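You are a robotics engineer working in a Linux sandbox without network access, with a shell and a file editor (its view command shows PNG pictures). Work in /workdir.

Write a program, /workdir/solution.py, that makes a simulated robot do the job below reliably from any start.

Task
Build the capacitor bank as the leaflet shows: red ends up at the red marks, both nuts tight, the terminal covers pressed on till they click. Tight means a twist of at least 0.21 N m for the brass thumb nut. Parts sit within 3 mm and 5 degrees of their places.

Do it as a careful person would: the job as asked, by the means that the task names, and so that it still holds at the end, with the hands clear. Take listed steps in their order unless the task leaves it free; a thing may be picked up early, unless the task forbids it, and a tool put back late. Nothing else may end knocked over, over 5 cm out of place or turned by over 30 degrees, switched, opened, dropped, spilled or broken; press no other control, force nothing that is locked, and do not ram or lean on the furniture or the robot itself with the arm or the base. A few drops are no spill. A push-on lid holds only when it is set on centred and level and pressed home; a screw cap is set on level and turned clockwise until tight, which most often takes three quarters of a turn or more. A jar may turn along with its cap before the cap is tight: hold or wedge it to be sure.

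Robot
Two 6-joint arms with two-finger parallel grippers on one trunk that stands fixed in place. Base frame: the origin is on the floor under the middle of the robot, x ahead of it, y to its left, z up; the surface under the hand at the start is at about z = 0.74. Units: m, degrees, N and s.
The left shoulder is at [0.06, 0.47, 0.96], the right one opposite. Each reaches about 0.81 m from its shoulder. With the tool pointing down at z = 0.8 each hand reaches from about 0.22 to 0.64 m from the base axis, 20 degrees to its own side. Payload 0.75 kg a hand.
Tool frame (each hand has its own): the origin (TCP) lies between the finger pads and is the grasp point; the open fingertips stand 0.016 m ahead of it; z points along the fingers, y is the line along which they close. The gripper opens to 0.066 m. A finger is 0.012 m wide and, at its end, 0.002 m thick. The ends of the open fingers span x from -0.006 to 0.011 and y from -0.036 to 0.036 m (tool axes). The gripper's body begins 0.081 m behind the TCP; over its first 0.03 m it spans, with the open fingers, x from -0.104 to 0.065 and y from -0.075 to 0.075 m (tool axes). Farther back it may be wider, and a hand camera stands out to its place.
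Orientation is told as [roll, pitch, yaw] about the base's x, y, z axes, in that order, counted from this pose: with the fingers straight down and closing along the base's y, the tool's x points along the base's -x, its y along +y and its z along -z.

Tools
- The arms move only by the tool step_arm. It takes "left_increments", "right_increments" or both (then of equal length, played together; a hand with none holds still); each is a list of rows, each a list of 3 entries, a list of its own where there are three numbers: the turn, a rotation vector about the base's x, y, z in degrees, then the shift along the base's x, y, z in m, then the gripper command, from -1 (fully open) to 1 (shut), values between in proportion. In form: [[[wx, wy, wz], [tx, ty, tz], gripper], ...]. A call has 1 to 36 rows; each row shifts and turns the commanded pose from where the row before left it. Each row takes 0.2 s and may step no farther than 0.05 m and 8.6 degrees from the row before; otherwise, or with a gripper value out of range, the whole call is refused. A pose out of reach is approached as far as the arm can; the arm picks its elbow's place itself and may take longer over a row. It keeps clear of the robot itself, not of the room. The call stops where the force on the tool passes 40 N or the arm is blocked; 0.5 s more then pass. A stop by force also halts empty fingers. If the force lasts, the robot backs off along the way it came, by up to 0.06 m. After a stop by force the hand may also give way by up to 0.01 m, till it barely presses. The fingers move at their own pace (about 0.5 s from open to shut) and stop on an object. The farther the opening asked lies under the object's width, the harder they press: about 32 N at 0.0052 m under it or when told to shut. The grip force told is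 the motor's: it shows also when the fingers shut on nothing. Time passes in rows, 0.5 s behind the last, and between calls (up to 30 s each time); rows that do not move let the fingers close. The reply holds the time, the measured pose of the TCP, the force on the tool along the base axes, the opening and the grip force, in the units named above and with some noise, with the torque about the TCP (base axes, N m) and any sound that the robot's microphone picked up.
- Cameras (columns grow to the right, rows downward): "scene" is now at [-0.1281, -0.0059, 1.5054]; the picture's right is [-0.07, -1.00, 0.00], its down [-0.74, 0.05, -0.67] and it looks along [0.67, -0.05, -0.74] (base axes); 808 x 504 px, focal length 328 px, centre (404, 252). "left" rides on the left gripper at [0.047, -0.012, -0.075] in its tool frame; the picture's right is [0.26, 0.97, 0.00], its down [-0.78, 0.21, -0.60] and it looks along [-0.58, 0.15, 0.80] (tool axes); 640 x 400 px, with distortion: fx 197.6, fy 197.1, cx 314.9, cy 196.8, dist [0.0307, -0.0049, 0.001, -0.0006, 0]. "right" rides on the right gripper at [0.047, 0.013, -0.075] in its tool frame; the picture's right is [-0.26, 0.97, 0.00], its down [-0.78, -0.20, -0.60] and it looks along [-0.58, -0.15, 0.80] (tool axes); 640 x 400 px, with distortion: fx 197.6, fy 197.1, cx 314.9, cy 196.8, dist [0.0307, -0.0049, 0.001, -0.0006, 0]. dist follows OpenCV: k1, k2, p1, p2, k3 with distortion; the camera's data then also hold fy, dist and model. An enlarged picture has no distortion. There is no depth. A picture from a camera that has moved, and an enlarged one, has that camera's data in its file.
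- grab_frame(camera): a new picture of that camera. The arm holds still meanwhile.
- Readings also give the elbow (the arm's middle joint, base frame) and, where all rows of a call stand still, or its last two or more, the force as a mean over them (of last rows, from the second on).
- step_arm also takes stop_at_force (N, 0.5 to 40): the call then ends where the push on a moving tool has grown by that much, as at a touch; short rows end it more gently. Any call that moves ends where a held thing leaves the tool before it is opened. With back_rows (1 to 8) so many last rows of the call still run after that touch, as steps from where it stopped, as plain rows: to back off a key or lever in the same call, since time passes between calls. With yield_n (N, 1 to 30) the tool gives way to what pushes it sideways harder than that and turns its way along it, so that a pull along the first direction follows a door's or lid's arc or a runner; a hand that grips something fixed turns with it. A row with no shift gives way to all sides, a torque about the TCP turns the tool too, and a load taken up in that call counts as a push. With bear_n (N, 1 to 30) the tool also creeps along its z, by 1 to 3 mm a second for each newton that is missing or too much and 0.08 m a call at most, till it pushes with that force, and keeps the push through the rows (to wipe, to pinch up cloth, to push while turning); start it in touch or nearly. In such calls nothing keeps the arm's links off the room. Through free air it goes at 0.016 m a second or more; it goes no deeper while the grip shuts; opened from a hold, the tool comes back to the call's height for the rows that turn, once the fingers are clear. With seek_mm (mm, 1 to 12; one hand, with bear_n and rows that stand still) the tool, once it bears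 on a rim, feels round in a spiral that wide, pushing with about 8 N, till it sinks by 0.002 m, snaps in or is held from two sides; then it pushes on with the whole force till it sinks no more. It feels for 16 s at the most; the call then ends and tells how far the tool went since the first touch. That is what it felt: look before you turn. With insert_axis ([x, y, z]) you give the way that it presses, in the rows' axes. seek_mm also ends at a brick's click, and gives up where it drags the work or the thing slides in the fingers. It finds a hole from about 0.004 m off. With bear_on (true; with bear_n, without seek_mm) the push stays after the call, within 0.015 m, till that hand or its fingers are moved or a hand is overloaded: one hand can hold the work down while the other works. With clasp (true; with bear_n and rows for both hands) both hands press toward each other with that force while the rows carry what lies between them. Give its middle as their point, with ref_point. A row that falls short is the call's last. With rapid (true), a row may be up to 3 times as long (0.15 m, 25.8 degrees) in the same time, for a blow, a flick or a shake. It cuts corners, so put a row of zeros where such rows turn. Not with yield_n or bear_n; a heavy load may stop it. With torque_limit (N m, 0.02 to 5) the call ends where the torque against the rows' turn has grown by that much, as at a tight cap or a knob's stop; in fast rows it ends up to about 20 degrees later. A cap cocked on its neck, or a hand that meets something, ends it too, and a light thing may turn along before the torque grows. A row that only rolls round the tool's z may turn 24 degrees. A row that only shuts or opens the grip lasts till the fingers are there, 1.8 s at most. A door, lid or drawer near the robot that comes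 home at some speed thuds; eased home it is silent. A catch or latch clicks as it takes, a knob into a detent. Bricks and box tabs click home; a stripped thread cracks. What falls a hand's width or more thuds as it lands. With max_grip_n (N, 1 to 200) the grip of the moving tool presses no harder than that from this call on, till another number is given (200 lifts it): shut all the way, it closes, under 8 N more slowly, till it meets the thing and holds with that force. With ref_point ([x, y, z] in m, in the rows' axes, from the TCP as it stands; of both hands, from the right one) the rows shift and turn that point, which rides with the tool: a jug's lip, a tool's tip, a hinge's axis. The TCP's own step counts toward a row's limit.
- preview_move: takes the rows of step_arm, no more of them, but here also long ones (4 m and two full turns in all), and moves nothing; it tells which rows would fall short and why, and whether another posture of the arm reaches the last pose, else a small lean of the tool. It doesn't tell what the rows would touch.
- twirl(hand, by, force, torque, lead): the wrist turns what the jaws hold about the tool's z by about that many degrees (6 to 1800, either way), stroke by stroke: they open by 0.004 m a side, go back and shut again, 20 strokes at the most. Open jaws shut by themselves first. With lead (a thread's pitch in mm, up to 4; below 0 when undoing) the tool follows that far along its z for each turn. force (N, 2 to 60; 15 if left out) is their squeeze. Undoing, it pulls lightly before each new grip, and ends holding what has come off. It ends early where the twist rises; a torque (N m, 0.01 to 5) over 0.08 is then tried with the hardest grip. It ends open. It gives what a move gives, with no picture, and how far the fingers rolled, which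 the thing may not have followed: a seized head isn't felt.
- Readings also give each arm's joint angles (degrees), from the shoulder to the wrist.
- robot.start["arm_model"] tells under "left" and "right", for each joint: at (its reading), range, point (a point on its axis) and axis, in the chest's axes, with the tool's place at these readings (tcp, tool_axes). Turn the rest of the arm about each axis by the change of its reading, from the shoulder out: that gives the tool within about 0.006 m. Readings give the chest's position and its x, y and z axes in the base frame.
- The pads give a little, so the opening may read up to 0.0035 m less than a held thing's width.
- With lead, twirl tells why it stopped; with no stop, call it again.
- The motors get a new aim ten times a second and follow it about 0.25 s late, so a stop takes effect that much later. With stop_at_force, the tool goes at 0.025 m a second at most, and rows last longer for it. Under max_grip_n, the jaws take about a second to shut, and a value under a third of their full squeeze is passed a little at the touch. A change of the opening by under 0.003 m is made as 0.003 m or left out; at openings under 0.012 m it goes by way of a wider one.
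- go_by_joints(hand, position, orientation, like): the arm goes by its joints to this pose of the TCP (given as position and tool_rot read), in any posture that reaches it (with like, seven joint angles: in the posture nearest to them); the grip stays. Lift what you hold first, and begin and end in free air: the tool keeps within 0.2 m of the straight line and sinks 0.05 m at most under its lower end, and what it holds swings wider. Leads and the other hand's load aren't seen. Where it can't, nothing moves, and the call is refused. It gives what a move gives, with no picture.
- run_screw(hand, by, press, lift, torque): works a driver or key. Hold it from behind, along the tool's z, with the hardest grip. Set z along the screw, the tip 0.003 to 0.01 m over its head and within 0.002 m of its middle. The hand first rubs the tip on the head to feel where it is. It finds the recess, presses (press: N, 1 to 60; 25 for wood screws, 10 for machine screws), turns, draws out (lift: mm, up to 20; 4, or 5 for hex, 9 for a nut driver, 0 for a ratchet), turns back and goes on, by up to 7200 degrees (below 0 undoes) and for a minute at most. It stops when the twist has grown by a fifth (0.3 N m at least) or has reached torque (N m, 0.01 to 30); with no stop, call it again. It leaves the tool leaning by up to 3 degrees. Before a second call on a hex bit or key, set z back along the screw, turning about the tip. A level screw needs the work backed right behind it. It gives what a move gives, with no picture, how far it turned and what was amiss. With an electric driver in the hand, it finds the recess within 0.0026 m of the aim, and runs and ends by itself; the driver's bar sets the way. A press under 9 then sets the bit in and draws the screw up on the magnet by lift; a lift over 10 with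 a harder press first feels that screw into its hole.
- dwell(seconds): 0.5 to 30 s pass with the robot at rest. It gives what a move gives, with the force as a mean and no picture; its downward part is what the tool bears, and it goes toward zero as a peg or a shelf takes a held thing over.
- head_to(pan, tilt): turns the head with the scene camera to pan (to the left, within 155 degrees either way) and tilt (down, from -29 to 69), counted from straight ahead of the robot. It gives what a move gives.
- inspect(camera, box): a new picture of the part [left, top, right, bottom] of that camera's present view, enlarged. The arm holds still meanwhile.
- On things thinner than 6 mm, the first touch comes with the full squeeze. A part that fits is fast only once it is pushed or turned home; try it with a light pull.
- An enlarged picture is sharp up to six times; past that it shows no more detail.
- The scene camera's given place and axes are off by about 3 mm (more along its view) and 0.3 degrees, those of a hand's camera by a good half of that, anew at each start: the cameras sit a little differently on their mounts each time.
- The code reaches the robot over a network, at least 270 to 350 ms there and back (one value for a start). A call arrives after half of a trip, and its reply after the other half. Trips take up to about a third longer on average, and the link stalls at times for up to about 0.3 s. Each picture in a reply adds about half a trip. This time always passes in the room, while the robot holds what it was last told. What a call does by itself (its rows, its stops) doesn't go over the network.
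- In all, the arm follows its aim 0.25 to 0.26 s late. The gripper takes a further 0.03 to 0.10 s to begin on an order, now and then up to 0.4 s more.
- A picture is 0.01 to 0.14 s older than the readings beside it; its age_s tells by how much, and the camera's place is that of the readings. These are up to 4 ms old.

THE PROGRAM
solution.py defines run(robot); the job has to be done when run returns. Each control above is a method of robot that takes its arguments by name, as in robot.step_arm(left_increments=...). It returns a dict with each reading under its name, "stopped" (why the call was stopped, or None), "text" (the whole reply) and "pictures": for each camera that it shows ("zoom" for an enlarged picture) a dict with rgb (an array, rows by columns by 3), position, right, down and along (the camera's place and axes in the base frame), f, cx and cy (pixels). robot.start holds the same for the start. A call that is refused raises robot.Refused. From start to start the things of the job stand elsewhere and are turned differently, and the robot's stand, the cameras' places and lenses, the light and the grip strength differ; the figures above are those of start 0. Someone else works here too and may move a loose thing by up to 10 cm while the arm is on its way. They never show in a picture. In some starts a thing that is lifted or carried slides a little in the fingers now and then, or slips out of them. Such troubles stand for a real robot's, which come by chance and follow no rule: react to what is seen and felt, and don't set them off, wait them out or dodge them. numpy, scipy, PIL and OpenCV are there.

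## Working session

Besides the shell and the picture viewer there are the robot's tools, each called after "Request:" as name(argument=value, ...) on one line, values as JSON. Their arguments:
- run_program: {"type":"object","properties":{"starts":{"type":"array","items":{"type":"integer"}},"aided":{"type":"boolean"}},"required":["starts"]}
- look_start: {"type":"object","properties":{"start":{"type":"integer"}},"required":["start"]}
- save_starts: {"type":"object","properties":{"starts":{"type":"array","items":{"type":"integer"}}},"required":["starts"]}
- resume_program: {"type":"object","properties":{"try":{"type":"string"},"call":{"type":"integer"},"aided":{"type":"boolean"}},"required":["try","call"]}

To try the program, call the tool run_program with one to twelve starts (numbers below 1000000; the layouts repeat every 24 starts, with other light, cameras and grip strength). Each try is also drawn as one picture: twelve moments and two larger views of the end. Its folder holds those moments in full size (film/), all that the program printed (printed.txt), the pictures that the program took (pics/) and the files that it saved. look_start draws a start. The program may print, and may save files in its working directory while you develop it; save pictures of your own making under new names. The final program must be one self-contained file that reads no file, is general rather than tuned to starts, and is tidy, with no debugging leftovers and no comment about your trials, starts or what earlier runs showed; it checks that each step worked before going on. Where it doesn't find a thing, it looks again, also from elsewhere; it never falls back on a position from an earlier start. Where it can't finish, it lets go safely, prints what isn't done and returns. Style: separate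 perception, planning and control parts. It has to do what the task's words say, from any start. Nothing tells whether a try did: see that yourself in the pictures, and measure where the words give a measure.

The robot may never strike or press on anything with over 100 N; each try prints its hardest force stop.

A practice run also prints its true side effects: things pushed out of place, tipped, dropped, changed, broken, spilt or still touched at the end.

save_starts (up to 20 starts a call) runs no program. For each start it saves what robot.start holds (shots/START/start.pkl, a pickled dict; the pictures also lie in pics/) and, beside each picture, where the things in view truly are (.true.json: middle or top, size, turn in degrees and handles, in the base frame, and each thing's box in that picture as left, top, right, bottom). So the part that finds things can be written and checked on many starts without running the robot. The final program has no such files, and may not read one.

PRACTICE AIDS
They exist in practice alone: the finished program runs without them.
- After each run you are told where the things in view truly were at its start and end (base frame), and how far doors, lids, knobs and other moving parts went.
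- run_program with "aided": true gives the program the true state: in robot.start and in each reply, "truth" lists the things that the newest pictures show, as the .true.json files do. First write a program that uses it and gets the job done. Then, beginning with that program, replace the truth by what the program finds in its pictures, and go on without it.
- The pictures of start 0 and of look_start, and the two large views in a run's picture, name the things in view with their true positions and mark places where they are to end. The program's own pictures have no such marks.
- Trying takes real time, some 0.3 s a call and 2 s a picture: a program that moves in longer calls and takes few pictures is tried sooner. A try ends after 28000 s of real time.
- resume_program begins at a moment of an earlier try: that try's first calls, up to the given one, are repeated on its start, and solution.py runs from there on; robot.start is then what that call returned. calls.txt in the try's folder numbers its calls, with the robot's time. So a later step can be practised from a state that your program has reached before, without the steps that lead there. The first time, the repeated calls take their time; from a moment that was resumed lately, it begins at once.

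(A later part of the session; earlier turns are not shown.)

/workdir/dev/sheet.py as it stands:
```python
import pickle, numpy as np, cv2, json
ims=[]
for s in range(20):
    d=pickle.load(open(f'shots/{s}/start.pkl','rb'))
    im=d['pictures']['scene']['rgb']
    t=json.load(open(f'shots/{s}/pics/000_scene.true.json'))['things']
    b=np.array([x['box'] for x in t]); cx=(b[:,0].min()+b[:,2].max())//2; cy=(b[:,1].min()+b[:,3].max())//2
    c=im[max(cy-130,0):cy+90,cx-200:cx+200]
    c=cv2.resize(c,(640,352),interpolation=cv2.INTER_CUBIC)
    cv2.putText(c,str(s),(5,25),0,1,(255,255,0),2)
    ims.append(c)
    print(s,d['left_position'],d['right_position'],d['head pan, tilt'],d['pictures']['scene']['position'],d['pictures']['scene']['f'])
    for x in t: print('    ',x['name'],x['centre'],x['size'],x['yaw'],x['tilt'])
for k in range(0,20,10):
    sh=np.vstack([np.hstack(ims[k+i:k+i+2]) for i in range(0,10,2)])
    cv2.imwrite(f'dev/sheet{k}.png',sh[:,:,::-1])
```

```bash
cd /workdir; sed -i "s/for x in t\]); cx/for x in t if 'box' in x]); cx/" dev/sheet.py; sed -i "s/for x in t: print.*/for x in t: print('    ',{k:v for k,v in x.items() if k not in ('box','foot_top_z')})/" dev/sheet.py; python3 dev/sheet.py > dev/truth.txt; sed -n 18,70p dev/truth.txt; grep -v '^ ' dev/truth.txt
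```

```text
1 [0.2879, 0.0385, 1.0373] [0.3878, -0.2143, 0.9913] [-15.9, 51.9] [-0.1346 -0.0207  1.4997] 358.0
     {'name': 'capacitor cell', 'centre': [0.312, 0.274, 0.763], 'size': [0.046, 0.046, 0.089], 'yaw': 149.0, 'tilt': 90}
     {'name': 'capacitor cell', 'centre': [0.471, 0.228, 0.792], 'size': [0.046, 0.046, 0.089], 'yaw': 74.0, 'tilt': 180}
     {'name': 'capacitor cell', 'centre': [0.384, 0.044, 0.763], 'size': [0.046, 0.046, 0.089], 'yaw': 109.0, 'tilt': 90}
     {'name': 'capacitor cell', 'centre': [0.395, 0.152, 0.792], 'size': [0.046, 0.046, 0.089], 'yaw': 102.0, 'tilt': 180}
     {'name': 'capacitor cell', 'centre': [0.678, 0.145, 0.763], 'size': [0.046, 0.046, 0.089], 'yaw': -29.0, 'tilt': 90}
     {'name': 'capacitor cell', 'centre': [0.547, 0.228, 0.792], 'size': [0.046, 0.046, 0.089], 'yaw': 130.0, 'tilt': 180}
     {'name': 'link bar', 'centre': [0.329, -0.117, 0.756], 'size': [0.078, 0.024, 0.005], 'yaw': 5.0, 'tilt': 0}
     {'name': 'link bar', 'centre': [0.333, -0.168, 0.756], 'size': [0.078, 0.024, 0.005], 'yaw': 2.0, 'tilt': 0}
     {'name': 'link bar', 'centre': [0.337, -0.22, 0.756], 'size': [0.078, 0.024, 0.005], 'yaw': 4.0, 'tilt': 0}
     {'name': 'link bar', 'centre': [0.341, -0.272, 0.756], 'size': [0.078, 0.024, 0.005], 'yaw': 6.0, 'tilt': 0}
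     {'name': 'link bar', 'centre': [0.344, -0.324, 0.756], 'size': [0.078, 0.024, 0.005], 'yaw': 3.0, 'tilt': 0}
     {'name': 'cell spacer', 'centre': [0.565, -0.13, 0.759], 'size': [0.396, 0.058, 0.006], 'yaw': -93.0, 'tilt': 0}
     {'name': 'clamp bar', 'centre': [0.642, -0.134, 0.761], 'size': [0.396, 0.034, 0.01], 'yaw': -93.0, 'tilt': 0}
     {'name': 'red terminal', 'centre': [0.665, -0.42, 0.756], 'size': [0.028, 0.028, 0.033], 'yaw': -38.0, 'tilt': 0}
     {'name': 'white terminal', 'centre': [0.575, -0.433, 0.756], 'size': [0.028, 0.028, 0.033], 'yaw': 63.0, 'tilt': 0}
     {'name': 'red terminal cover', 'centre': [0.505, -0.394, 0.751], 'size': [0.02, 0.02, 0.022], 'yaw': 80.0, 'tilt': 0}
2 [0.3479, 0.0659, 0.9843] [0.3112, -0.1687, 1.0688] [-10.4, 47.0] [-0.1286 -0.0144  1.5062] 418.7
     {'name': 'capacitor cell', 'centre': [0.319, 0.196, 0.763], 'size': [0.046, 0.046, 0.089], 'yaw': 101.0, 'tilt': 90}
     {'name': 'capacitor cell', 'centre': [0.498, 0.245, 0.792], 'size': [0.046, 0.046, 0.089], 'yaw': 72.0, 'tilt': 180}
     {'name': 'capacitor cell', 'centre': [0.326, 0.064, 0.763], 'size': [0.046, 0.046, 0.089], 'yaw': 26.0, 'tilt': 90}
     {'name': 'capacitor cell', 'centre': [0.419, 0.171, 0.792], 'size': [0.046, 0.046, 0.089], 'yaw': 100.0, 'tilt': 180}
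     {'name': 'capacitor cell', 'centre': [0.666, 0.183, 0.763], 'size': [0.046, 0.046, 0.089], 'yaw': 106.0, 'tilt': 90}
     {'name': 'capacitor cell', 'centre': [0.574, 0.242, 0.792], 'size': [0.046, 0.046, 0.089], 'yaw': 128.0, 'tilt': 180}
     {'name': 'link bar', 'centre': [0.375, -0.031, 0.756], 'size': [0.078, 0.024, 0.005], 'yaw': -2.0, 'tilt': 0}
     {'name': 'link bar', 'centre': [0.372, -0.083, 0.756], 'size': [0.078, 0.024, 0.005], 'yaw': -5.0, 'tilt': 0}
     {'name': 'link bar', 'centre': [0.369, -0.135, 0.756], 'size': [0.078, 0.024, 0.005], 'yaw': -3.0, 'tilt': 0}
     {'name': 'link bar', 'centre': [0.366, -0.187, 0.756], 'size': [0.078, 0.024, 0.005], 'yaw': -1.0, 'tilt': 0}
     {'name': 'link bar', 'centre': [0.364, -0.239, 0.756], 'size': [0.078, 0.024, 0.005], 'yaw': -4.0, 'tilt': 0}
     {'name': 'cell spacer', 'centre': [0.566, -0.11, 0.759], 'size': [0.396, 0.058, 0.006], 'yaw': -88.0, 'tilt': 0}
     {'name': 'clamp bar', 'centre': [0.642, -0.107, 0.761], 'size': [0.396, 0.034, 0.01], 'yaw': -88.0, 'tilt': 0}
     {'name': 'red terminal', 'centre': [0.549, -0.413, 0.756], 'size': [0.028, 0.028, 0.033], 'yaw': 109.0, 'tilt': 0}
     {'name': 'white terminal', 'centre': [0.617, -0.49, 0.756], 'size': [0.028, 0.028, 0.033], 'yaw': 70.0, 'tilt': 0}
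     {'name': 'red terminal cover', 'centre': [0.387, -0.357, 0.751], 'size': [0.02, 0.02, 0.022], 'yaw': -169.0, 'tilt': 0}
3 [0.3501, 0.0543, 0.988] [0.3594, -0.2143, 1.0592] [-17.7, 62.3] [-0.146  -0.0194  1.487 ] 385.0
     {'name': 'capacitor cell', 'centre': [0.282, 0.174, 0.763], 'size': [0.046, 0.046, 0.089], 'yaw': 133.0, 'tilt': 90}
     {'name': 'capacitor cell', 'centre': [0.468, 0.235, 0.792], 'size': [0.046, 0.046, 0.089], 'yaw': 75.0, 'tilt': 180}
     {'name': 'capacitor cell', 'centre': [0.361, 0.066, 0.763], 'size': [0.046, 0.046, 0.089], 'yaw': 7.0, 'tilt': 90}
     {'name': 'capacitor cell', 'centre': [0.393, 0.157, 0.792], 'size': [0.046, 0.046, 0.089], 'yaw': 103.0, 'tilt': 180}
     {'name': 'capacitor cell', 'centre': [0.664, 0.196, 0.763], 'size': [0.046, 0.046, 0.089], 'yaw': 174.0, 'tilt': 90}
     {'name': 'capacitor cell', 'centre': [0.544, 0.236, 0.792], 'size': [0.046, 0.046, 0.089], 'yaw': 131.0, 'tilt': 180}
     {'name': 'link bar', 'centre': [0.328, -0.022, 0.756], 'size': [0.078, 0.024, 0.005], 'yaw': 9.0, 'tilt': 0}
     {'name': 'link bar', 'centre': [0.335, -0.073, 0.756], 'size': [0.078, 0.024, 0.005], 'yaw': 6.0, 'tilt': 0}
     {'name': 'link bar', 'centre': [0.342, -0.125, 0.756], 'size': [0.078, 0.024, 0.005], 'yaw': 8.0, 'tilt': 0}
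     {'name': 'link bar', 'centre': [0.348, -0.176, 0.756], 'size': [0.078, 0.024, 0.005], 'yaw': 10.0, 'tilt': 0}
     {'name': 'link bar', 'centre': [0.355, -0.228, 0.756], 'size': [0.078, 0.024, 0.005], 'yaw': 7.0, 'tilt': 0}
     {'name': 'cell spacer', 'centre': [0.565, -0.148, 0.759], 'size': [0.396, 0.058, 0.006], 'yaw': -90.0, 'tilt': 0}
     {'name': 'clamp bar', 'centre': [0.642, -0.148, 0.761], 'size': [0.396, 0.034, 0.01], 'yaw': -90.0, 'tilt': 0}
     {'name': 'red terminal', 'centre': [0.625, -0.425, 0.756], 'size': [0.028, 0.028, 0.033], 'yaw': 78.0, 'tilt': 0}
     {'name': 'white terminal', 'centre': [0.443, -0.466, 0.756], 'size': [0.028, 0.028, 0.033], 'yaw': -153.0, 'tilt': 0}
     {'name': 'red terminal cover', 'centre': [0.35, -0.283, 0.751], 'size': [0.02, 0.02, 0.022], 'yaw': 166.0, 'tilt': 0}
4 [0.2731, 0.0977, 1.0726] [0.3144, -0.163, 1.0381] [1.8, 50.7] [-0.1307  0.0025  1.5011] 303.1
     {'name': 'capacitor cell', 'centre': [0.582, 0.287, 0.763], 'size': [0.046, 0.046, 0.089], 'yaw': -148.0, 'tilt': 90}
0 [0.3385, 0.1026, 1.0134] [0.4088, -0.3158, 1.0501] [-4.3, 47.6] [-0.1281 -0.0059  1.5054] 327.9
1 [0.2879, 0.0385, 1.0373] [0.3878, -0.2143, 0.9913] [-15.9, 51.9] [-0.1346 -0.0207  1.4997] 358.0
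2 [0.3479, 0.0659, 0.9843] [0.3112, -0.1687, 1.0688] [-10.4, 47.0] [-0.1286 -0.0144  1.5062] 418.7
3 [0.3501, 0.0543, 0.988] [0.3594, -0.2143, 1.0592] [-17.7, 62.3] [-0.146  -0.0194  1.487 ] 385.0
4 [0.2731, 0.0977, 1.0726] [0.3144, -0.163, 1.0381] [1.8, 50.7] [-0.1307  0.0025  1.5011] 303.1
5 [0.2895, 0.0192, 1.0436] [0.4004, -0.3034, 1.0717] [-4.9, 61.4] [-0.1423 -0.0056  1.4879] 314.7
6 [0.3344, 0.1174, 1.0331] [0.368, -0.1998, 1.0283] [-13.0, 59.5] [-0.1416 -0.0152  1.4901] 349.7
7 [0.3435, 0.0857, 1.0139] [0.3526, -0.2258, 1.0733] [-13.4, 46.4] [-0.129  -0.0186  1.5071] 384.1
8 [0.3454, 0.0765, 0.9851] [0.3448, -0.2372, 1.0303] [3.2, 49.4] [-0.1296  0.0043  1.503 ] 371.1
9 [0.2812, 0.0715, 1.073] [0.3811, -0.2347, 0.9817] [-8.5, 58.1] [-0.1389 -0.0102  1.4918] 332.5
10 [0.3459, 0.076, 1.0072] [0.4329, -0.3269, 1.023] [-19.3, 46.6] [-0.1315 -0.0264  1.5067] 318.5
11 [0.3539, -0.0059, 0.9543] [0.3439, -0.2968, 1.0173] [-24.7, 50.1] [-0.1371 -0.0322  1.502 ] 303.7
12 [0.3497, 0.0555, 1.0157] [0.3949, -0.318, 0.9823] [-3.9, 51.4] [-0.1315 -0.0051  1.5002] 336.0
13 [0.3498, 0.0557, 1.0197] [0.3323, -0.2545, 1.0689] [-20.6, 54.6] [-0.1391 -0.0256  1.4961] 390.4
14 [0.3418, 0.0923, 1.0135] [0.3485, -0.2316, 1.0392] [-7.5, 53.7] [-0.1342 -0.0097  1.4972] 339.0
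15 [0.2847, 0.0574, 1.0578] [0.3421, -0.2411, 1.0135] [-4.4, 48.1] [-0.1286 -0.0062  1.5047] 342.1
16 [0.3509, 0.0478, 1.0178] [0.3528, -0.225, 1.0098] [-20.9, 59.1] [-0.1439 -0.0242  1.4906] 387.8
17 [0.3447, 0.0822, 0.9819] [0.3507, -0.2282, 1.0606] [-4.5, 43.7] [-0.1248 -0.0064  1.511 ] 324.3
18 [0.3448, 0.0795, 1.0085] [0.4012, -0.3225, 0.9889] [0.3, 47.7] [-1.2790e-01  4.0000e-04  1.5052e+00] 331.2
19 [0.3416, 0.0926, 0.9774] [0.4004, -0.2938, 1.071] [-1.3, 51.4] [-0.1313 -0.0017  1.5003] 366.7
```

View /workdir/dev/sheet0.png

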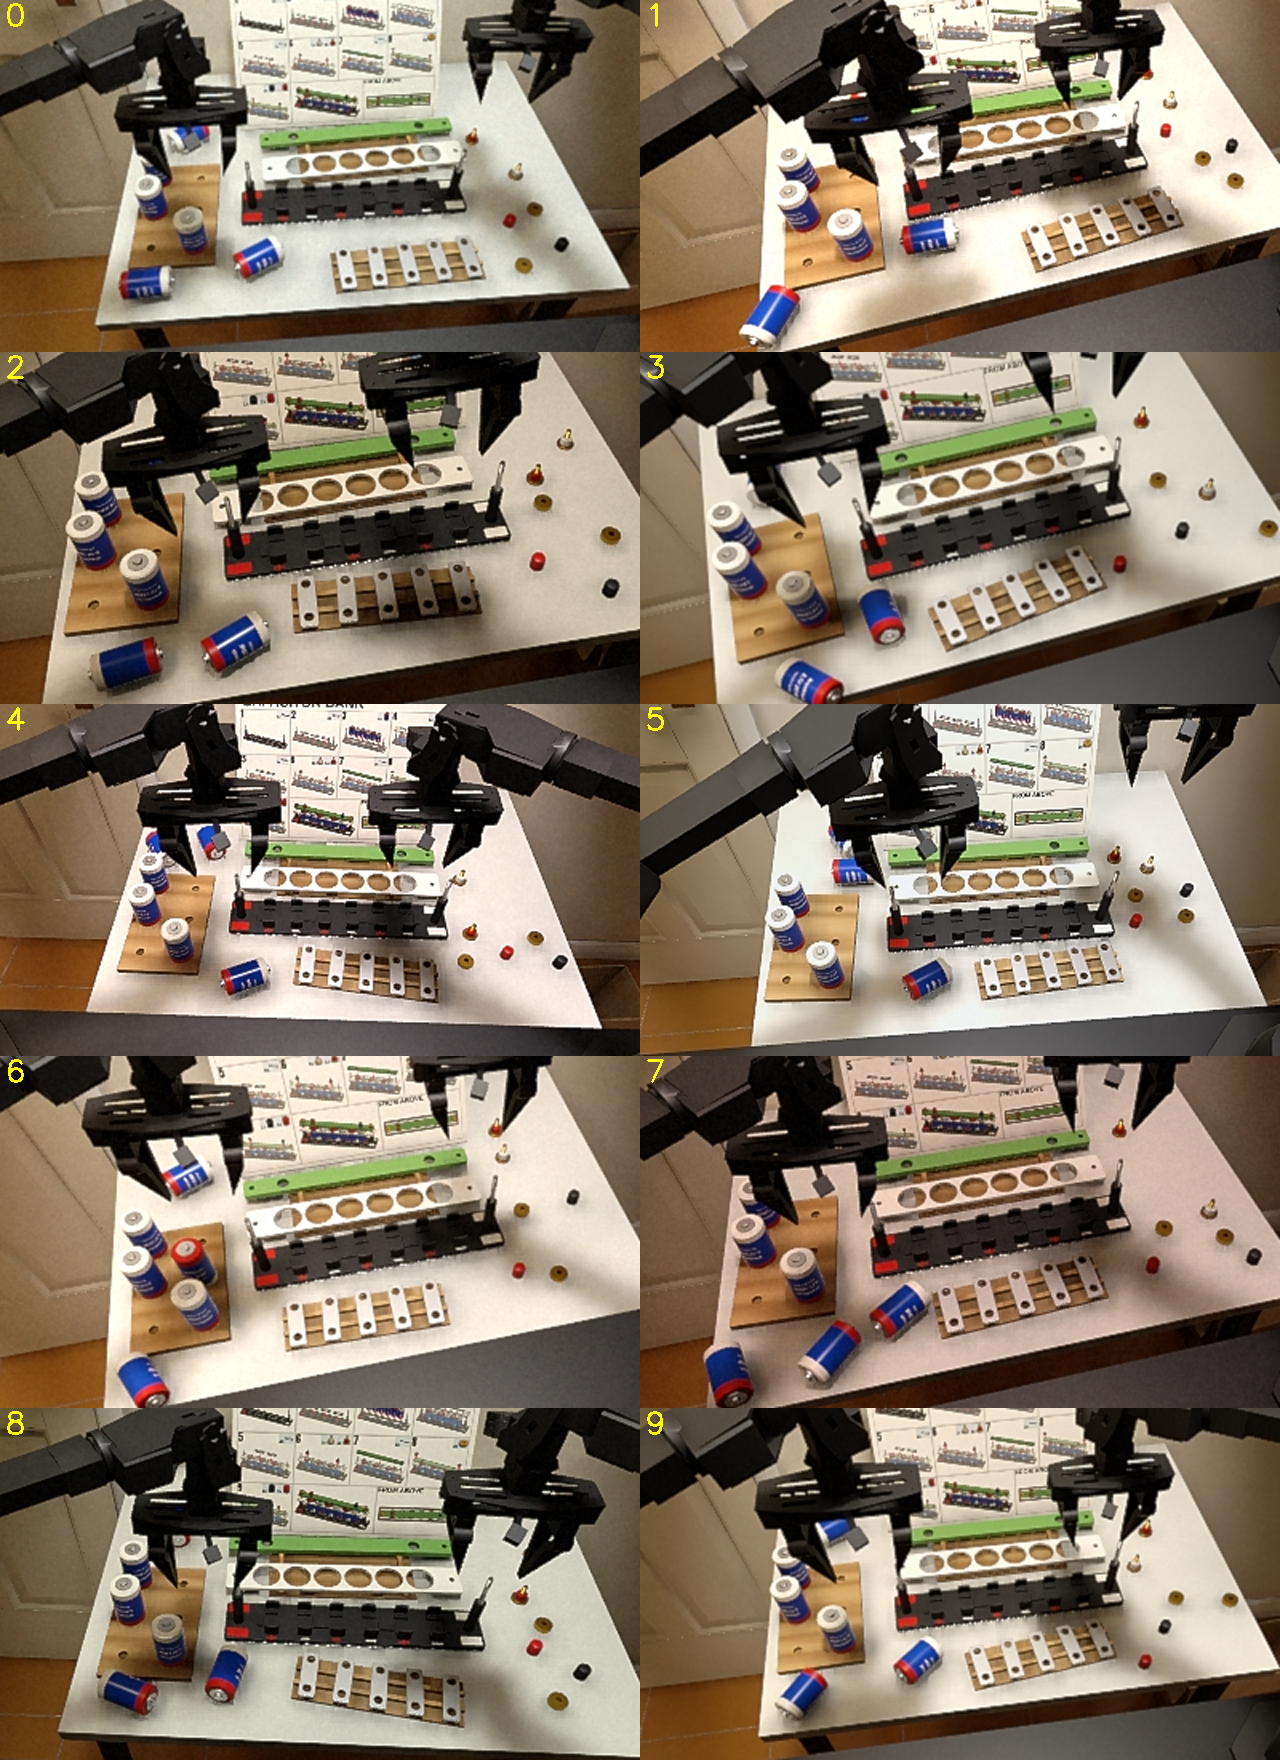

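View /workdir/dev/sheet10.png

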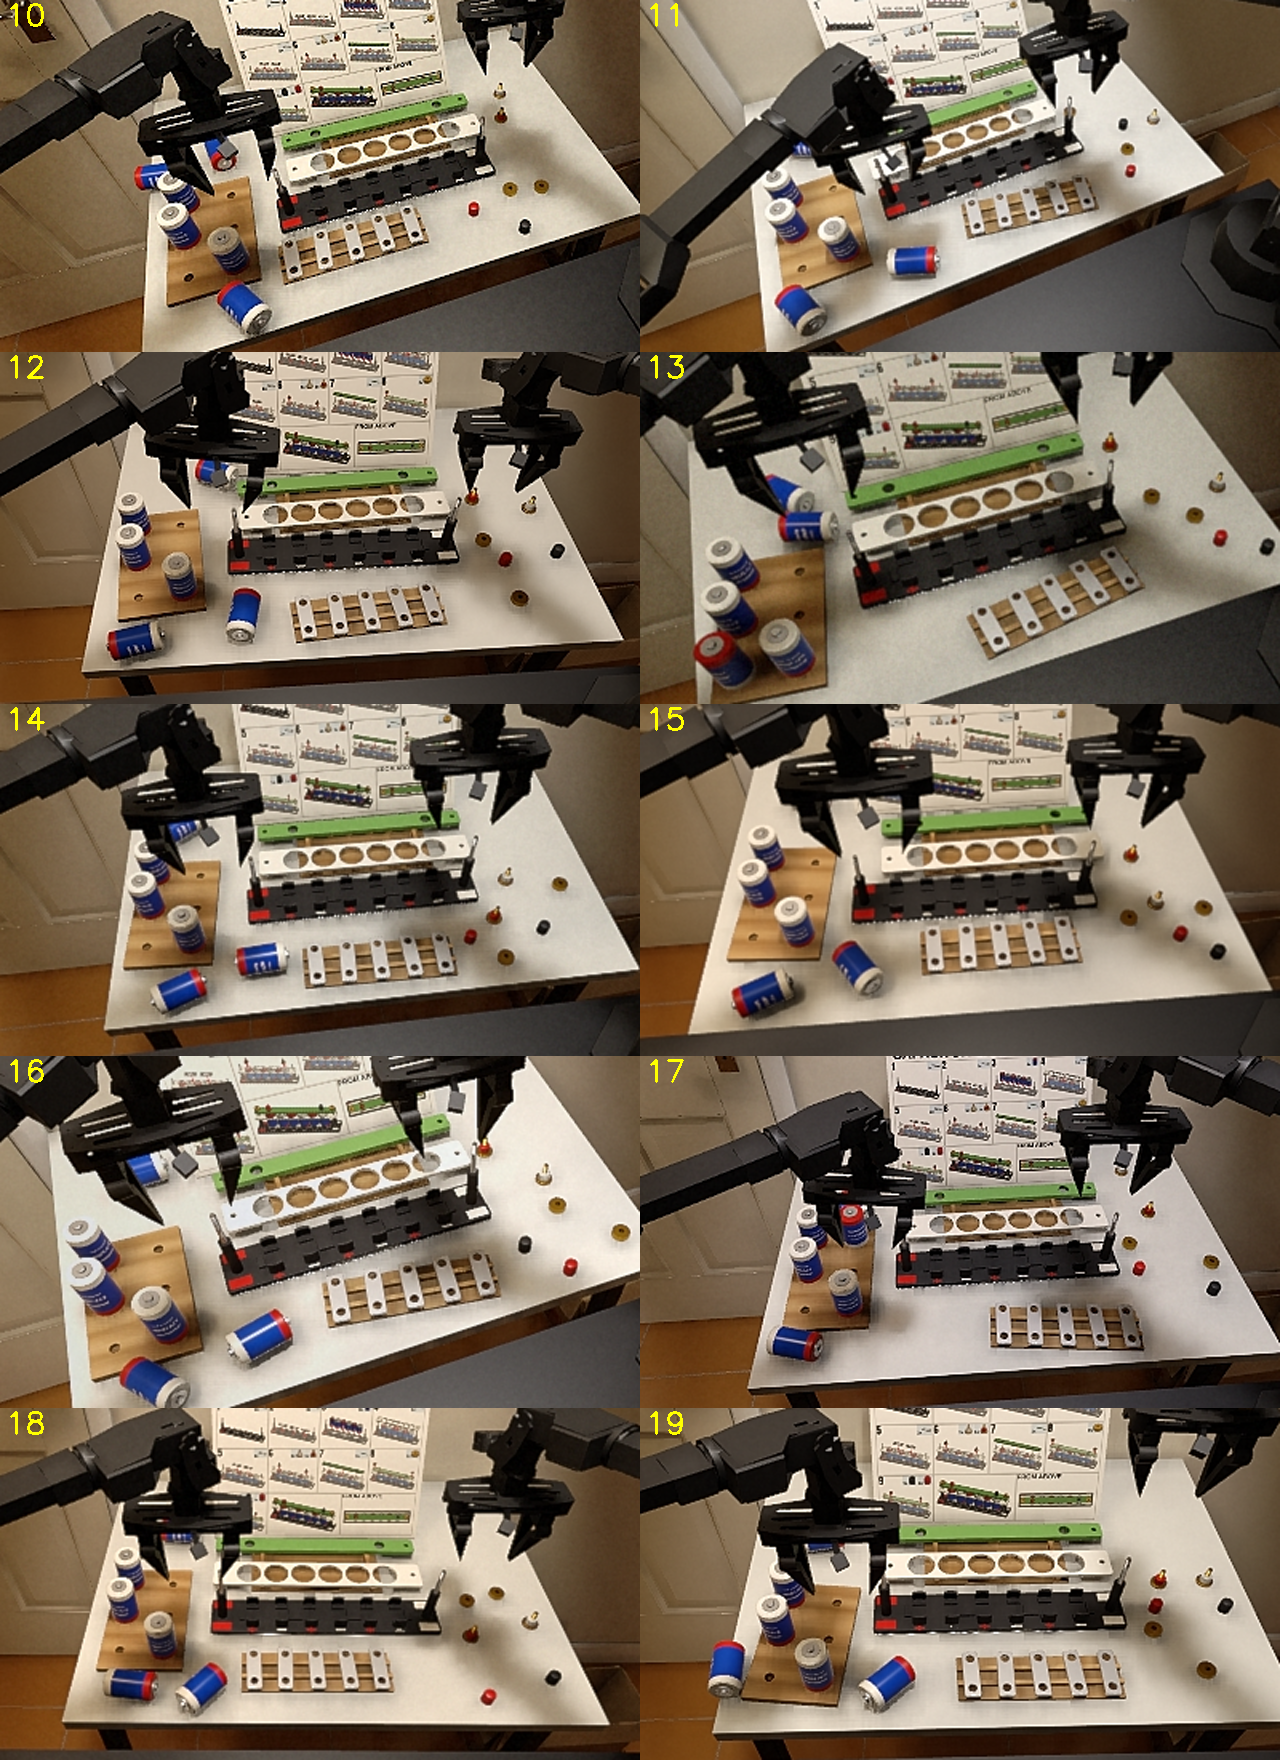

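```bash
cd /workdir; cat > dev/stats.py <<'EOF'
import pickle, numpy as np, json
import matplotlib
EOF
python3 -c "import matplotlib; print(matplotlib.__version__)"; python3 -c "import mujoco; print(mujoco.__version__)"; pip list 2>/dev/null | head -40; python3 - <<'EOF'
import json
for s in range(20):
    T={}
    for c in ['scene','left','right']:
        for x in json.load(open(f'/workdir/shots/{s}/pics/000_{c}.true.json'))['things']:
            T[(x['name'],tuple(x['centre']))]=x
    print(s,[ (x['centre'][:2],x['yaw'],x['tilt']) for x in T.values() if x['name']=='capacitor cell' and x['tilt']!=180], set(x['name'] for x in T.values())-{'capacitor cell','link bar','cell spacer','clamp bar','red terminal','white terminal','red terminal cover'}, len(T))
EOF
```

```text
3.10.0
0 [([0.32, 0.221], 1.0, 90), ([0.355, 0.043], -65.0, 90), ([0.657, 0.183], -54.0, 90)] set() 16
1 [([0.312, 0.274], 149.0, 90), ([0.384, 0.044], 109.0, 90), ([0.678, 0.145], -29.0, 90)] set() 16
2 [([0.319, 0.196], 101.0, 90), ([0.326, 0.064], 26.0, 90), ([0.666, 0.183], 106.0, 90)] set() 16
3 [([0.282, 0.174], 133.0, 90), ([0.361, 0.066], 7.0, 90), ([0.664, 0.196], 174.0, 90)] set() 16
4 [([0.582, 0.287], -148.0, 90), ([0.609, 0.186], 116.0, 90), ([0.284, 0.084], -78.0, 90)] set() 16
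5 [([0.311, 0.008], 117.0, 90), ([0.653, 0.149], 14.0, 90), ([0.566, 0.133], -2.0, 90)] set() 16
6 [([0.256, 0.288], -153.0, 90), ([0.421, 0.202], -92.0, 0), ([0.642, 0.218], -71.0, 90)] set() 16
7 [([0.316, 0.138], -134.0, 90), ([0.314, 0.267], -73.0, 90), ([0.361, 0.04], -39.0, 90)] set() 16
8 [([0.322, 0.206], 159.0, 90), ([0.361, 0.064], -103.0, 90), ([0.681, 0.178], 17.0, 90)] set() 16
9 [([0.319, 0.228], -128.0, 90), ([0.356, 0.04], -138.0, 90), ([0.693, 0.182], -148.0, 90)] set() 16
10 [([0.66, 0.163], -169.0, 90), ([0.63, 0.271], 9.0, 90), ([0.307, 0.144], -146.0, 90)] set() 16
11 [([0.313, 0.185], 115.0, 90), ([0.67, 0.125], 52.0, 90), ([0.323, 0.002], -22.0, 90)] set() 16
12 [([0.34, 0.046], -10.0, 90), ([0.302, 0.214], 102.0, 90), ([0.675, 0.098], 154.0, 90)] set() 16
13 [([0.336, 0.242], -127.0, 0), ([0.548, 0.122], 64.0, 90), ([0.624, 0.148], -138.0, 90)] set() 16
14 [([0.306, 0.183], -67.0, 90), ([0.35, 0.053], -88.0, 90), ([0.674, 0.201], 38.0, 90)] set() 16
15 [([0.263, 0.245], -74.0, 90), ([0.67, 0.218], 67.0, 90), ([0.293, 0.109], 126.0, 90)] set() 16
16 [([0.319, 0.189], 129.0, 90), ([0.341, 0.048], 173.0, 90), ([0.712, 0.158], -176.0, 90)] set() 16
17 [([0.325, 0.231], 75.0, 90), ([0.624, 0.161], -41.0, 90), ([0.547, 0.152], -64.0, 0)] set() 16
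18 [([0.315, 0.081], 139.0, 90), ([0.32, 0.195], 83.0, 90), ([0.686, 0.148], 86.0, 90)] set() 16
19 [([0.331, 0.049], -28.0, 90), ([0.641, 0.173], 76.0, 90), ([0.36, 0.29], -170.0, 90)] set() 16Traceback (most recent call last):
  File "<string>", line 1, in <module>
    import matplotlib; print(matplotlib.__version__)
    ^^^^^^^^^^^^^^^^^
ModuleNotFoundError: No module named 'matplotlib'
```

```bash
cd /workdir; mkdir -p dev/src; cat > solution.py <<'EOF'
import pickle, time, os, numpy as np
from scipy.spatial.transform import Rotation as Rot
R0=np.diag([-1.,1,-1])
LOG=[]
def rot(r,h): return Rot.from_euler('xyz',r[h+'_tool_rot'],degrees=True).as_matrix()@R0
def run(robot):
    print(os.getcwd(), [a for a in dir(robot) if not a.startswith('_')])
    s=robot.start; LOG.append(('start',{},s))
    def call(n,**k):
        t=time.time(); r=getattr(robot,n)(**k); LOG.append((n,k,r))
        print(n,'real %.2f'%(time.time()-t),'t',r.get('t'),list(r.get('pictures',{})),r.get('stopped'))
        return r
    cmd={h:[np.array(s[h+'_position']),rot(s,h)] for h in('left','right')}
    def go(h,p,R,g=-1,**k):
        dp=np.array(p)-cmd[h][0]; dr=Rot.from_matrix(R@cmd[h][1].T).as_rotvec(degrees=True)
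        n=int(max(1,np.ceil(np.linalg.norm(dp)/0.03),np.ceil(np.linalg.norm(dr)/7)))
        r=call('step_arm',**{h+'_increments':[[list(dr/n),list(dp/n),g]]*n},**k)
        cmd[h]=[np.array(p,float),R]
        print('   err mm',np.round((np.array(r[h+'_position'])-p)*1e3,1),'deg',np.round(Rot.from_matrix(rot(r,h)@R.T).as_rotvec(degrees=True),1),r[h+'_force'])
        return r
    E=lambda *a: Rot.from_euler('xyz',a,degrees=True).as_matrix()@R0
    r=go('left',[0.30,0.35,1.0],E(0,0,0)); print(r['text'])
    r=go('right',[0.42,-0.16,0.95],E(0,0,0))
    r=call('grab_frame',camera='right'); print(r['text']); print({k:v for k,v in r['pictures']['right'].items() if k!='rgb'})
    r=go('right',[0.42,-0.16,0.95],E(0,0,90))
    r=call('grab_frame',camera='right')
    r=go('right',[0.47,-0.16,0.85],E(0,0,90))
    r=call('grab_frame',camera='right')
    r=call('inspect',camera='right',box=[160,0,480,200]); print(r['text']); print({k:v for k,v in r['pictures']['zoom'].items() if k!='rgb'})
    for i in range(6):
        r=go('right',cmd['right'][0]+[0.001,0,0],E(0,0,90))
    for i in range(8):
        r=go('right',cmd['right'][0]+[-0.001,0,0],E(0,0,90))
    for i in range(6):
        r=go('right',cmd['right'][0]+[0,0,0.002],E(0,0,90))
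    r=call('dwell',seconds=2); print(r['text'])
    r=go('right',cmd['right'][0],E(0,0,90),g=1)
    r=call('grab_frame',camera='right')
    r=call('preview_move',right_increments=[[[0,0,0],[0.2,0,0],-1]]); print(r)
    pickle.dump(LOG,open('log.pkl','wb'))
EOF
```

```text
(no output)
```

Request:
run_program(starts=[0])

```text
start 0: the program ran to its end; ended at 38 s after 32 calls; force stops 0; side effects: none; picture: runs/003_start0/film.png
truly, at the start (base frame, m): capacitor cell middle [0.32, 0.221, 0.763], turned 1.0 degrees; capacitor cell middle [0.471, 0.228, 0.792], turned 74.0 degrees; capacitor cell middle [0.355, 0.043, 0.763], turned -65.0 degrees; capacitor cell middle [0.395, 0.152, 0.792], turned 102.0 degrees; capacitor cell middle [0.657, 0.183, 0.763], turned -54.0 degrees; capacitor cell middle [0.547, 0.228, 0.792], turned 130.0 degrees; link bar middle [0.329, -0.099, 0.756], turned 3.0 degrees; link bar middle [0.331, -0.151, 0.756], turned 0.0 degrees; link bar middle [0.332, -0.203, 0.756], turned 2.0 degrees; link bar middle [0.334, -0.255, 0.756], turned 4.0 degrees; link bar middle [0.336, -0.307, 0.756], turned 1.0 degrees; cell spacer middle [0.564, -0.163, 0.759], turned -87.0 degrees; clamp bar middle [0.641, -0.159, 0.761], turned -87.0 degrees; red terminal middle [0.621, -0.399, 0.756], turned -8.0 degrees; white terminal middle [0.519, -0.456, 0.756], turned -137.0 degrees; red terminal cover middle [0.406, -0.404, 0.751], turned -105.0 degrees
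truly, at the end (base frame, m): capacitor cell middle [0.32, 0.221, 0.763], turned 1.0 degrees; capacitor cell middle [0.471, 0.228, 0.792], turned 74.0 degrees; capacitor cell middle [0.355, 0.043, 0.763], turned -65.0 degrees; capacitor cell middle [0.395, 0.152, 0.792], turned 102.0 degrees; capacitor cell middle [0.657, 0.183, 0.763], turned -54.0 degrees; capacitor cell middle [0.547, 0.228, 0.792], turned 130.0 degrees; link bar middle [0.329, -0.099, 0.756], turned 3.0 degrees; link bar middle [0.331, -0.151, 0.756], turned 0.0 degrees; link bar middle [0.332, -0.203, 0.756], turned 2.0 degrees; link bar middle [0.334, -0.255, 0.756], turned 4.0 degrees; link bar middle [0.336, -0.307, 0.756], turned 1.0 degrees; cell spacer middle [0.564, -0.163, 0.759], turned -87.0 degrees; clamp bar middle [0.641, -0.159, 0.761], turned -87.0 degrees; red terminal middle [0.621, -0.399, 0.756], turned -8.0 degrees; white terminal middle [0.519, -0.456, 0.756], turned -137.0 degrees; red terminal cover middle [0.406, -0.404, 0.751], turned -105.0 degrees
.1] [5.7, 4.7, 3.7]
step_arm real 0.60 t 22.6 [] None
   err mm [-0.5 -1.8 -0.9] deg [ 0.4  1.2 -0.1] [7.2, 4.6, 3.5]
step_arm real 0.48 t 23.6 [] None
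   err mm [ 0.3 -1.8 -1.2] deg [0.4 1.2 0. ] [6.4, 3.5, 3.3]
step_arm real 0.48 t 24.7 [] None
   err mm [-0.9 -3.  -4. ] deg [0.1 1.5 0. ] [9.5, 6.2, 2.0]
step_arm real 0.51 t 25.7 [] None
   err mm [-1.6 -2.3 -5.1] deg [0.1 1.6 0.1] [10.4, 7.3, 1.1]
step_arm real 0.47 t 26.8 [] None
   err mm [-1.7 -2.5 -5.9] deg [0.  1.8 0. ] [10.0, 7.4, 1.7]
step_arm real 0.62 t 27.8 [] None
   err mm [-2.2 -2.  -8. ] deg [0.  1.8 0. ] [3.5, 2.4, -1.6]
step_arm real 0.48 t 28.9 [] None
   err mm [ -2.6  -2.  -10.3] deg [-0.1  1.9 -0. ] [7.3, 4.8, -2.4]
step_arm real 0.52 t 29.9 [] None
   err mm [ -3.3  -2.7 -12. ] deg [-0.3  2.1 -0. ] [5.3, 3.0, -4.4]
step_arm real 0.51 t 31.0 [] None
   err mm [ -3.5  -2.8 -13.8] deg [-0.3  2.1 -0. ] [10.8, 7.7, -4.1]
step_arm real 0.52 t 32.0 [] None
   err mm [ -4.6  -3.4 -15.4] deg [-0.5  2.4  0.1] [4.3, 2.8, -5.6]
step_arm real 0.75 t 33.1 [] None
   err mm [ -5.2  -3.9 -17.2] deg [-0.6  2.6  0.1] [6.2, 4.3, -5.6]
dwell real 1.34 t 35.9 [] None
t: 35.9
left_position: [0.2995, 0.3505, 1.0004]
left_tool_rot: [-0.5, 0.3, 0.3]
left_force: [2.0, -1.6, -0.4]
left_mean force: [3.29, -1.94, -0.84]
left_ft_torque: [0.03, 0.02, 0.06]
left_grip_width: 0.066
left_finger_force: 0.0
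left_joint angles: [26.0, -15.9, 0.0, 118.3, 0.6, 77.7, 26.1]
left_elbow: [0.0378, 0.4808, 1.265]
right_position: [0.463, -0.1638, 0.8454]
right_tool_rot: [2.5, 0.6, 90.1]
right_force: [6.0, 4.6, -4.4]
right_mean force: [6.18, 4.48, -5.78]
right_ft_torque: [0.14, -0.23, 0.03]
right_grip_width: 0.066
right_finger_force: 0.2
right_joint angles: [36.8, 39.1, 0.0, 72.5, 1.1, 70.8, -53.6]
right_elbow: [0.2479, -0.3289, 1.1551]
chest position: [0.0002, -0.0, 0.9599]
chest axes: [[1.0, 0.0, 0.0], [0.0, 1.0, 0.0], [0.0, 0.0, 1.0]]
head pan, tilt: [-4.3, 47.6]
step_arm real 0.73 t 37.4 [] None
   err mm [ -4.9  -3.4 -16.3] deg [-0.5  2.5 -0. ] [16.2, 10.1, -3.9]
grab_frame real 0.81 t None ['right'] None
preview_move real 0.29 t None [] None
{'stopped': None, 'text': 'right hand would fall short: row 1 (row 1: joint 2 at its end (1 is at the shoulder); short by 0.097 m and 0.0 degrees; no clear posture reaches the last pose from here)', 'right hand would fall short': 'row 1 (row 1: joint 2 at its end (1 is at the shoulder); short by 0.097 m and 0.0 degrees; no clear posture reaches the last pose from here)', 'pictures': {}}
```

```bash
cd /workdir; head -90 runs/003_start0/printed.txt | cut -c1-330; ls runs/003_start0 runs/003_start0/pics; head -12 runs/003_start0/calls.txt | cut -c1-200
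```

```text
/workdir/runs/003_start0 ['Refused', 'start']
step_arm real 1.29 t 2.5 [] None
   err mm [ 0.7 -1.8  0.2] deg [-0.3  0.6  0.1] [10.5, -5.8, 3.3]
t: 2.5
left_position: [0.3007, 0.3482, 1.0002]
left_tool_rot: [-0.3, 0.6, 0.1]
left_force: [10.5, -5.8, 3.3]
left_ft_torque: [0.21, 0.24, 0.0]
left_grip_width: 0.066
left_finger_force: 0.1
left_joint angles: [26.5, -15.3, 0.0, 117.8, 0.5, 77.9, 26.4]
left_elbow: [0.041, 0.4801, 1.265]
right_position: [0.4088, -0.3158, 1.0501]
right_tool_rot: [-0.2, 0.6, 0.1]
right_force: [0.2, -0.2, 0.2]
right_ft_torque: [0.04, -0.04, 0.0]
right_grip_width: 0.066
right_finger_force: 0.0
right_joint angles: [23.8, 4.6, 0.0, 86.2, 0.0, 89.8, 23.6]
right_elbow: [0.1361, -0.436, 1.2539]
left joints allow a turn about the tool's z of: [200.0, -150.0]
chest position: [0.0002, -0.0, 0.9599]
chest axes: [[1.0, 0.0, 0.0], [0.0, 1.0, 0.0], [0.0, 0.0, 1.0]]
head pan, tilt: [-4.3, 47.6]
step_arm real 1.11 t 4.8 [] None
   err mm [-6.2 -4.8  1.9] deg [-0.1  0.  -0.1] [-12.9, -11.8, -2.7]
grab_frame real 0.62 t None ['right'] None
taken
{'position': array([ 0.3669, -0.1519,  1.0269]), 'right': array([ 0.2559,  0.9667, -0.0015]), 'down': array([ 0.7749, -0.2042,  0.5982]), 'along': array([ 0.5779, -0.1542, -0.8014]), 'f': 197.6, 'cx': 314.9, 'cy': 196.8, 'fy': 197.1, 'dist': array([ 0.0307, -0.0049,  0.001 , -0.0006,  0.    ]), 'model': 'radial', 'age_s': 0.037}
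step_arm real 1.66 t 8.8 [] None
   err mm [-3.1 -1.1  1. ] deg [ 0.5  1.  -0.3] [-14.5, -11.8, -3.5]
grab_frame real 0.70 t None ['right'] None
step_arm real 0.96 t 11.0 [] None
   err mm [-6.1 -3.2  0.3] deg [ 0.1  1.5 -0.1] [-14.9, -9.6, 0.9]
grab_frame real 0.70 t None ['right'] None
inspect real 0.70 t None ['zoom'] None
2.02 times; it has an f, cx and cy of its own
{'position': array([ 0.4539, -0.2107,  0.9253]), 'right': array([-0.9664,  0.2557,  0.0256]), 'down': array([0.2203, 0.7734, 0.5943]), 'along': array([ 0.1322,  0.58  , -0.8038]), 'f': 399.6, 'cx': 309.6, 'cy': 390.2, 'age_s': 0.032}
step_arm real 0.62 t 13.1 [] None
   err mm [-5.  -2.1 -0.1] deg [ 0.3  1.3 -0.1] [-16.3, -10.7, 0.6]
step_arm real 0.50 t 14.2 [] None
   err mm [-4.7 -2.1  0.5] deg [ 0.4  1.2 -0.1] [-16.4, -11.8, -0.3]
step_arm real 0.52 t 15.2 [] None
   err mm [-4.9 -1.8  0. ] deg [ 0.4  1.2 -0.1] [-16.0, -11.3, 0.7]
step_arm real 0.48 t 16.3 [] None
   err mm [-4.9 -1.9  0.2] deg [0.4 1.2 0. ] [-17.0, -10.9, -0.3]
step_arm real 0.63 t 17.3 [] None
   err mm [-4.1 -0.8  0.9] deg [ 0.4  1.2 -0.1] [-16.7, -12.1, 0.2]
step_arm real 0.63 t 18.4 [] None
   err mm [-4.7 -1.8  0.3] deg [0.4 1.2 0. ] [-15.5, -11.9, 0.9]
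step_arm real 0.48 t 19.4 [] None
   err mm [-3.5 -1.8  0.4] deg [ 0.4  1.2 -0.1] [-15.8, -11.1, 0.6]
step_arm real 0.48 t 20.5 [] None
   err mm [-2.4 -1.8  0.5] deg [ 0.4  1.2 -0.1] [-16.4, -12.3, -0.6]
step_arm real 0.48 t 21.5 [] None
   err mm [-0.9 -1.5  0.4] deg [ 0.4  1.1 -0.1] [5.7, 4.7, 3.7]
step_arm real 0.60 t 22.6 [] None
   err mm [-0.5 -1.8 -0.9] deg [ 0.4  1.2 -0.1] [7.2, 4.6, 3.5]
step_arm real 0.48 t 23.6 [] None
   err mm [ 0.3 -1.8 -1.2] deg [0.4 1.2 0. ] [6.4, 3.5, 3.3]
step_arm real 0.48 t 24.7 [] None
   err mm [-0.9 -3.  -4. ] deg [0.1 1.5 0. ] [9.5, 6.2, 2.0]
step_arm real 0.51 t 25.7 [] None
   err mm [-1.6 -2.3 -5.1] deg [0.1 1.6 0.1] [10.4, 7.3, 1.1]
step_arm real 0.47 t 26.8 [] None
   err mm [-1.7 -2.5 -5.9] deg [0.  1.8 0. ] [10.0, 7.4, 1.7]
step_arm real 0.62 t 27.8 [] None
   err mm [-2.2 -2.  -8. ] deg [0.  1.8 0. ] [3.5, 2.4, -1.6]
step_arm real 0.48 t 28.9 [] None
   err mm [ -2.6  -2.  -10.3] deg [-0.1  1.9 -0. ] [7.3, 4.8, -2.4]
step_arm real 0.52 t 29.9 [] None
   err mm [ -3.3  -2.7 -12. ] deg [-0.3  2.1 -0. ] [5.3, 3.0, -4.4]
step_arm real 0.51 t 31.0 [] None
   err mm [ -3.5  -2.8 -13.8] deg [-0.3  2.1 -0. ] [10.8, 7.7, -4.1]
step_arm real 0.52 t 32.0 [] None
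   err mm [ -4.6  -3.4 -15.4] deg [-0.5  2.4  0.1] [4.3, 2.8, -5.6]
step_arm real 0.75 t 33.1 [] None
   err mm [ -5.2  -3.9 -17.2] deg [-0.6  2.6  0.1] [6.2, 4.3, -5.6]
dwell real 1.34 t 35.9 [] None
t: 35.9
left_position: [0.2995, 0.3505, 1.0004]
left_tool_rot: [-0.5, 0.3, 0.3]
left_force: [2.0, -1.6, -0.4]
left_mean force: [3.29, -1.94, -0.84]
left_ft_torque: [0.03, 0.02, 0.06]
left_grip_width: 0.066
left_finger_force: 0.0
left_joint angles: [26.0, -15.9, 0.0, 118.3, 0.6, 77.7, 26.1]
left_elbow: [0.0378, 0.4808, 1.265]
right_position: [0.463, -0.1638, 0.8454]
runs/003_start0:
calls.txt
film
film.png
log.pkl
pics
printed.txt
solution.py

runs/003_start0/pics:
000_left.json
000_left.png
000_right.json
000_right.png
000_scene.json
000_scene.png
003_right.json
003_right.png
006_right.json
006_right.png
009_right.json
009_right.png
010_zoom.json
010_zoom.png
038_right.json
038_right.png
1 2.5 s step_arm
2 4.8 s step_arm
3 5.1 s grab_frame
4 8.8 s step_arm
5 9.2 s grab_frame
6 11.0 s step_arm
7 11.4 s grab_frame
8 11.9 s inspect
9 13.1 s step_arm
10 14.2 s step_arm
11 15.2 s step_arm
12 16.3 s step_arm
```

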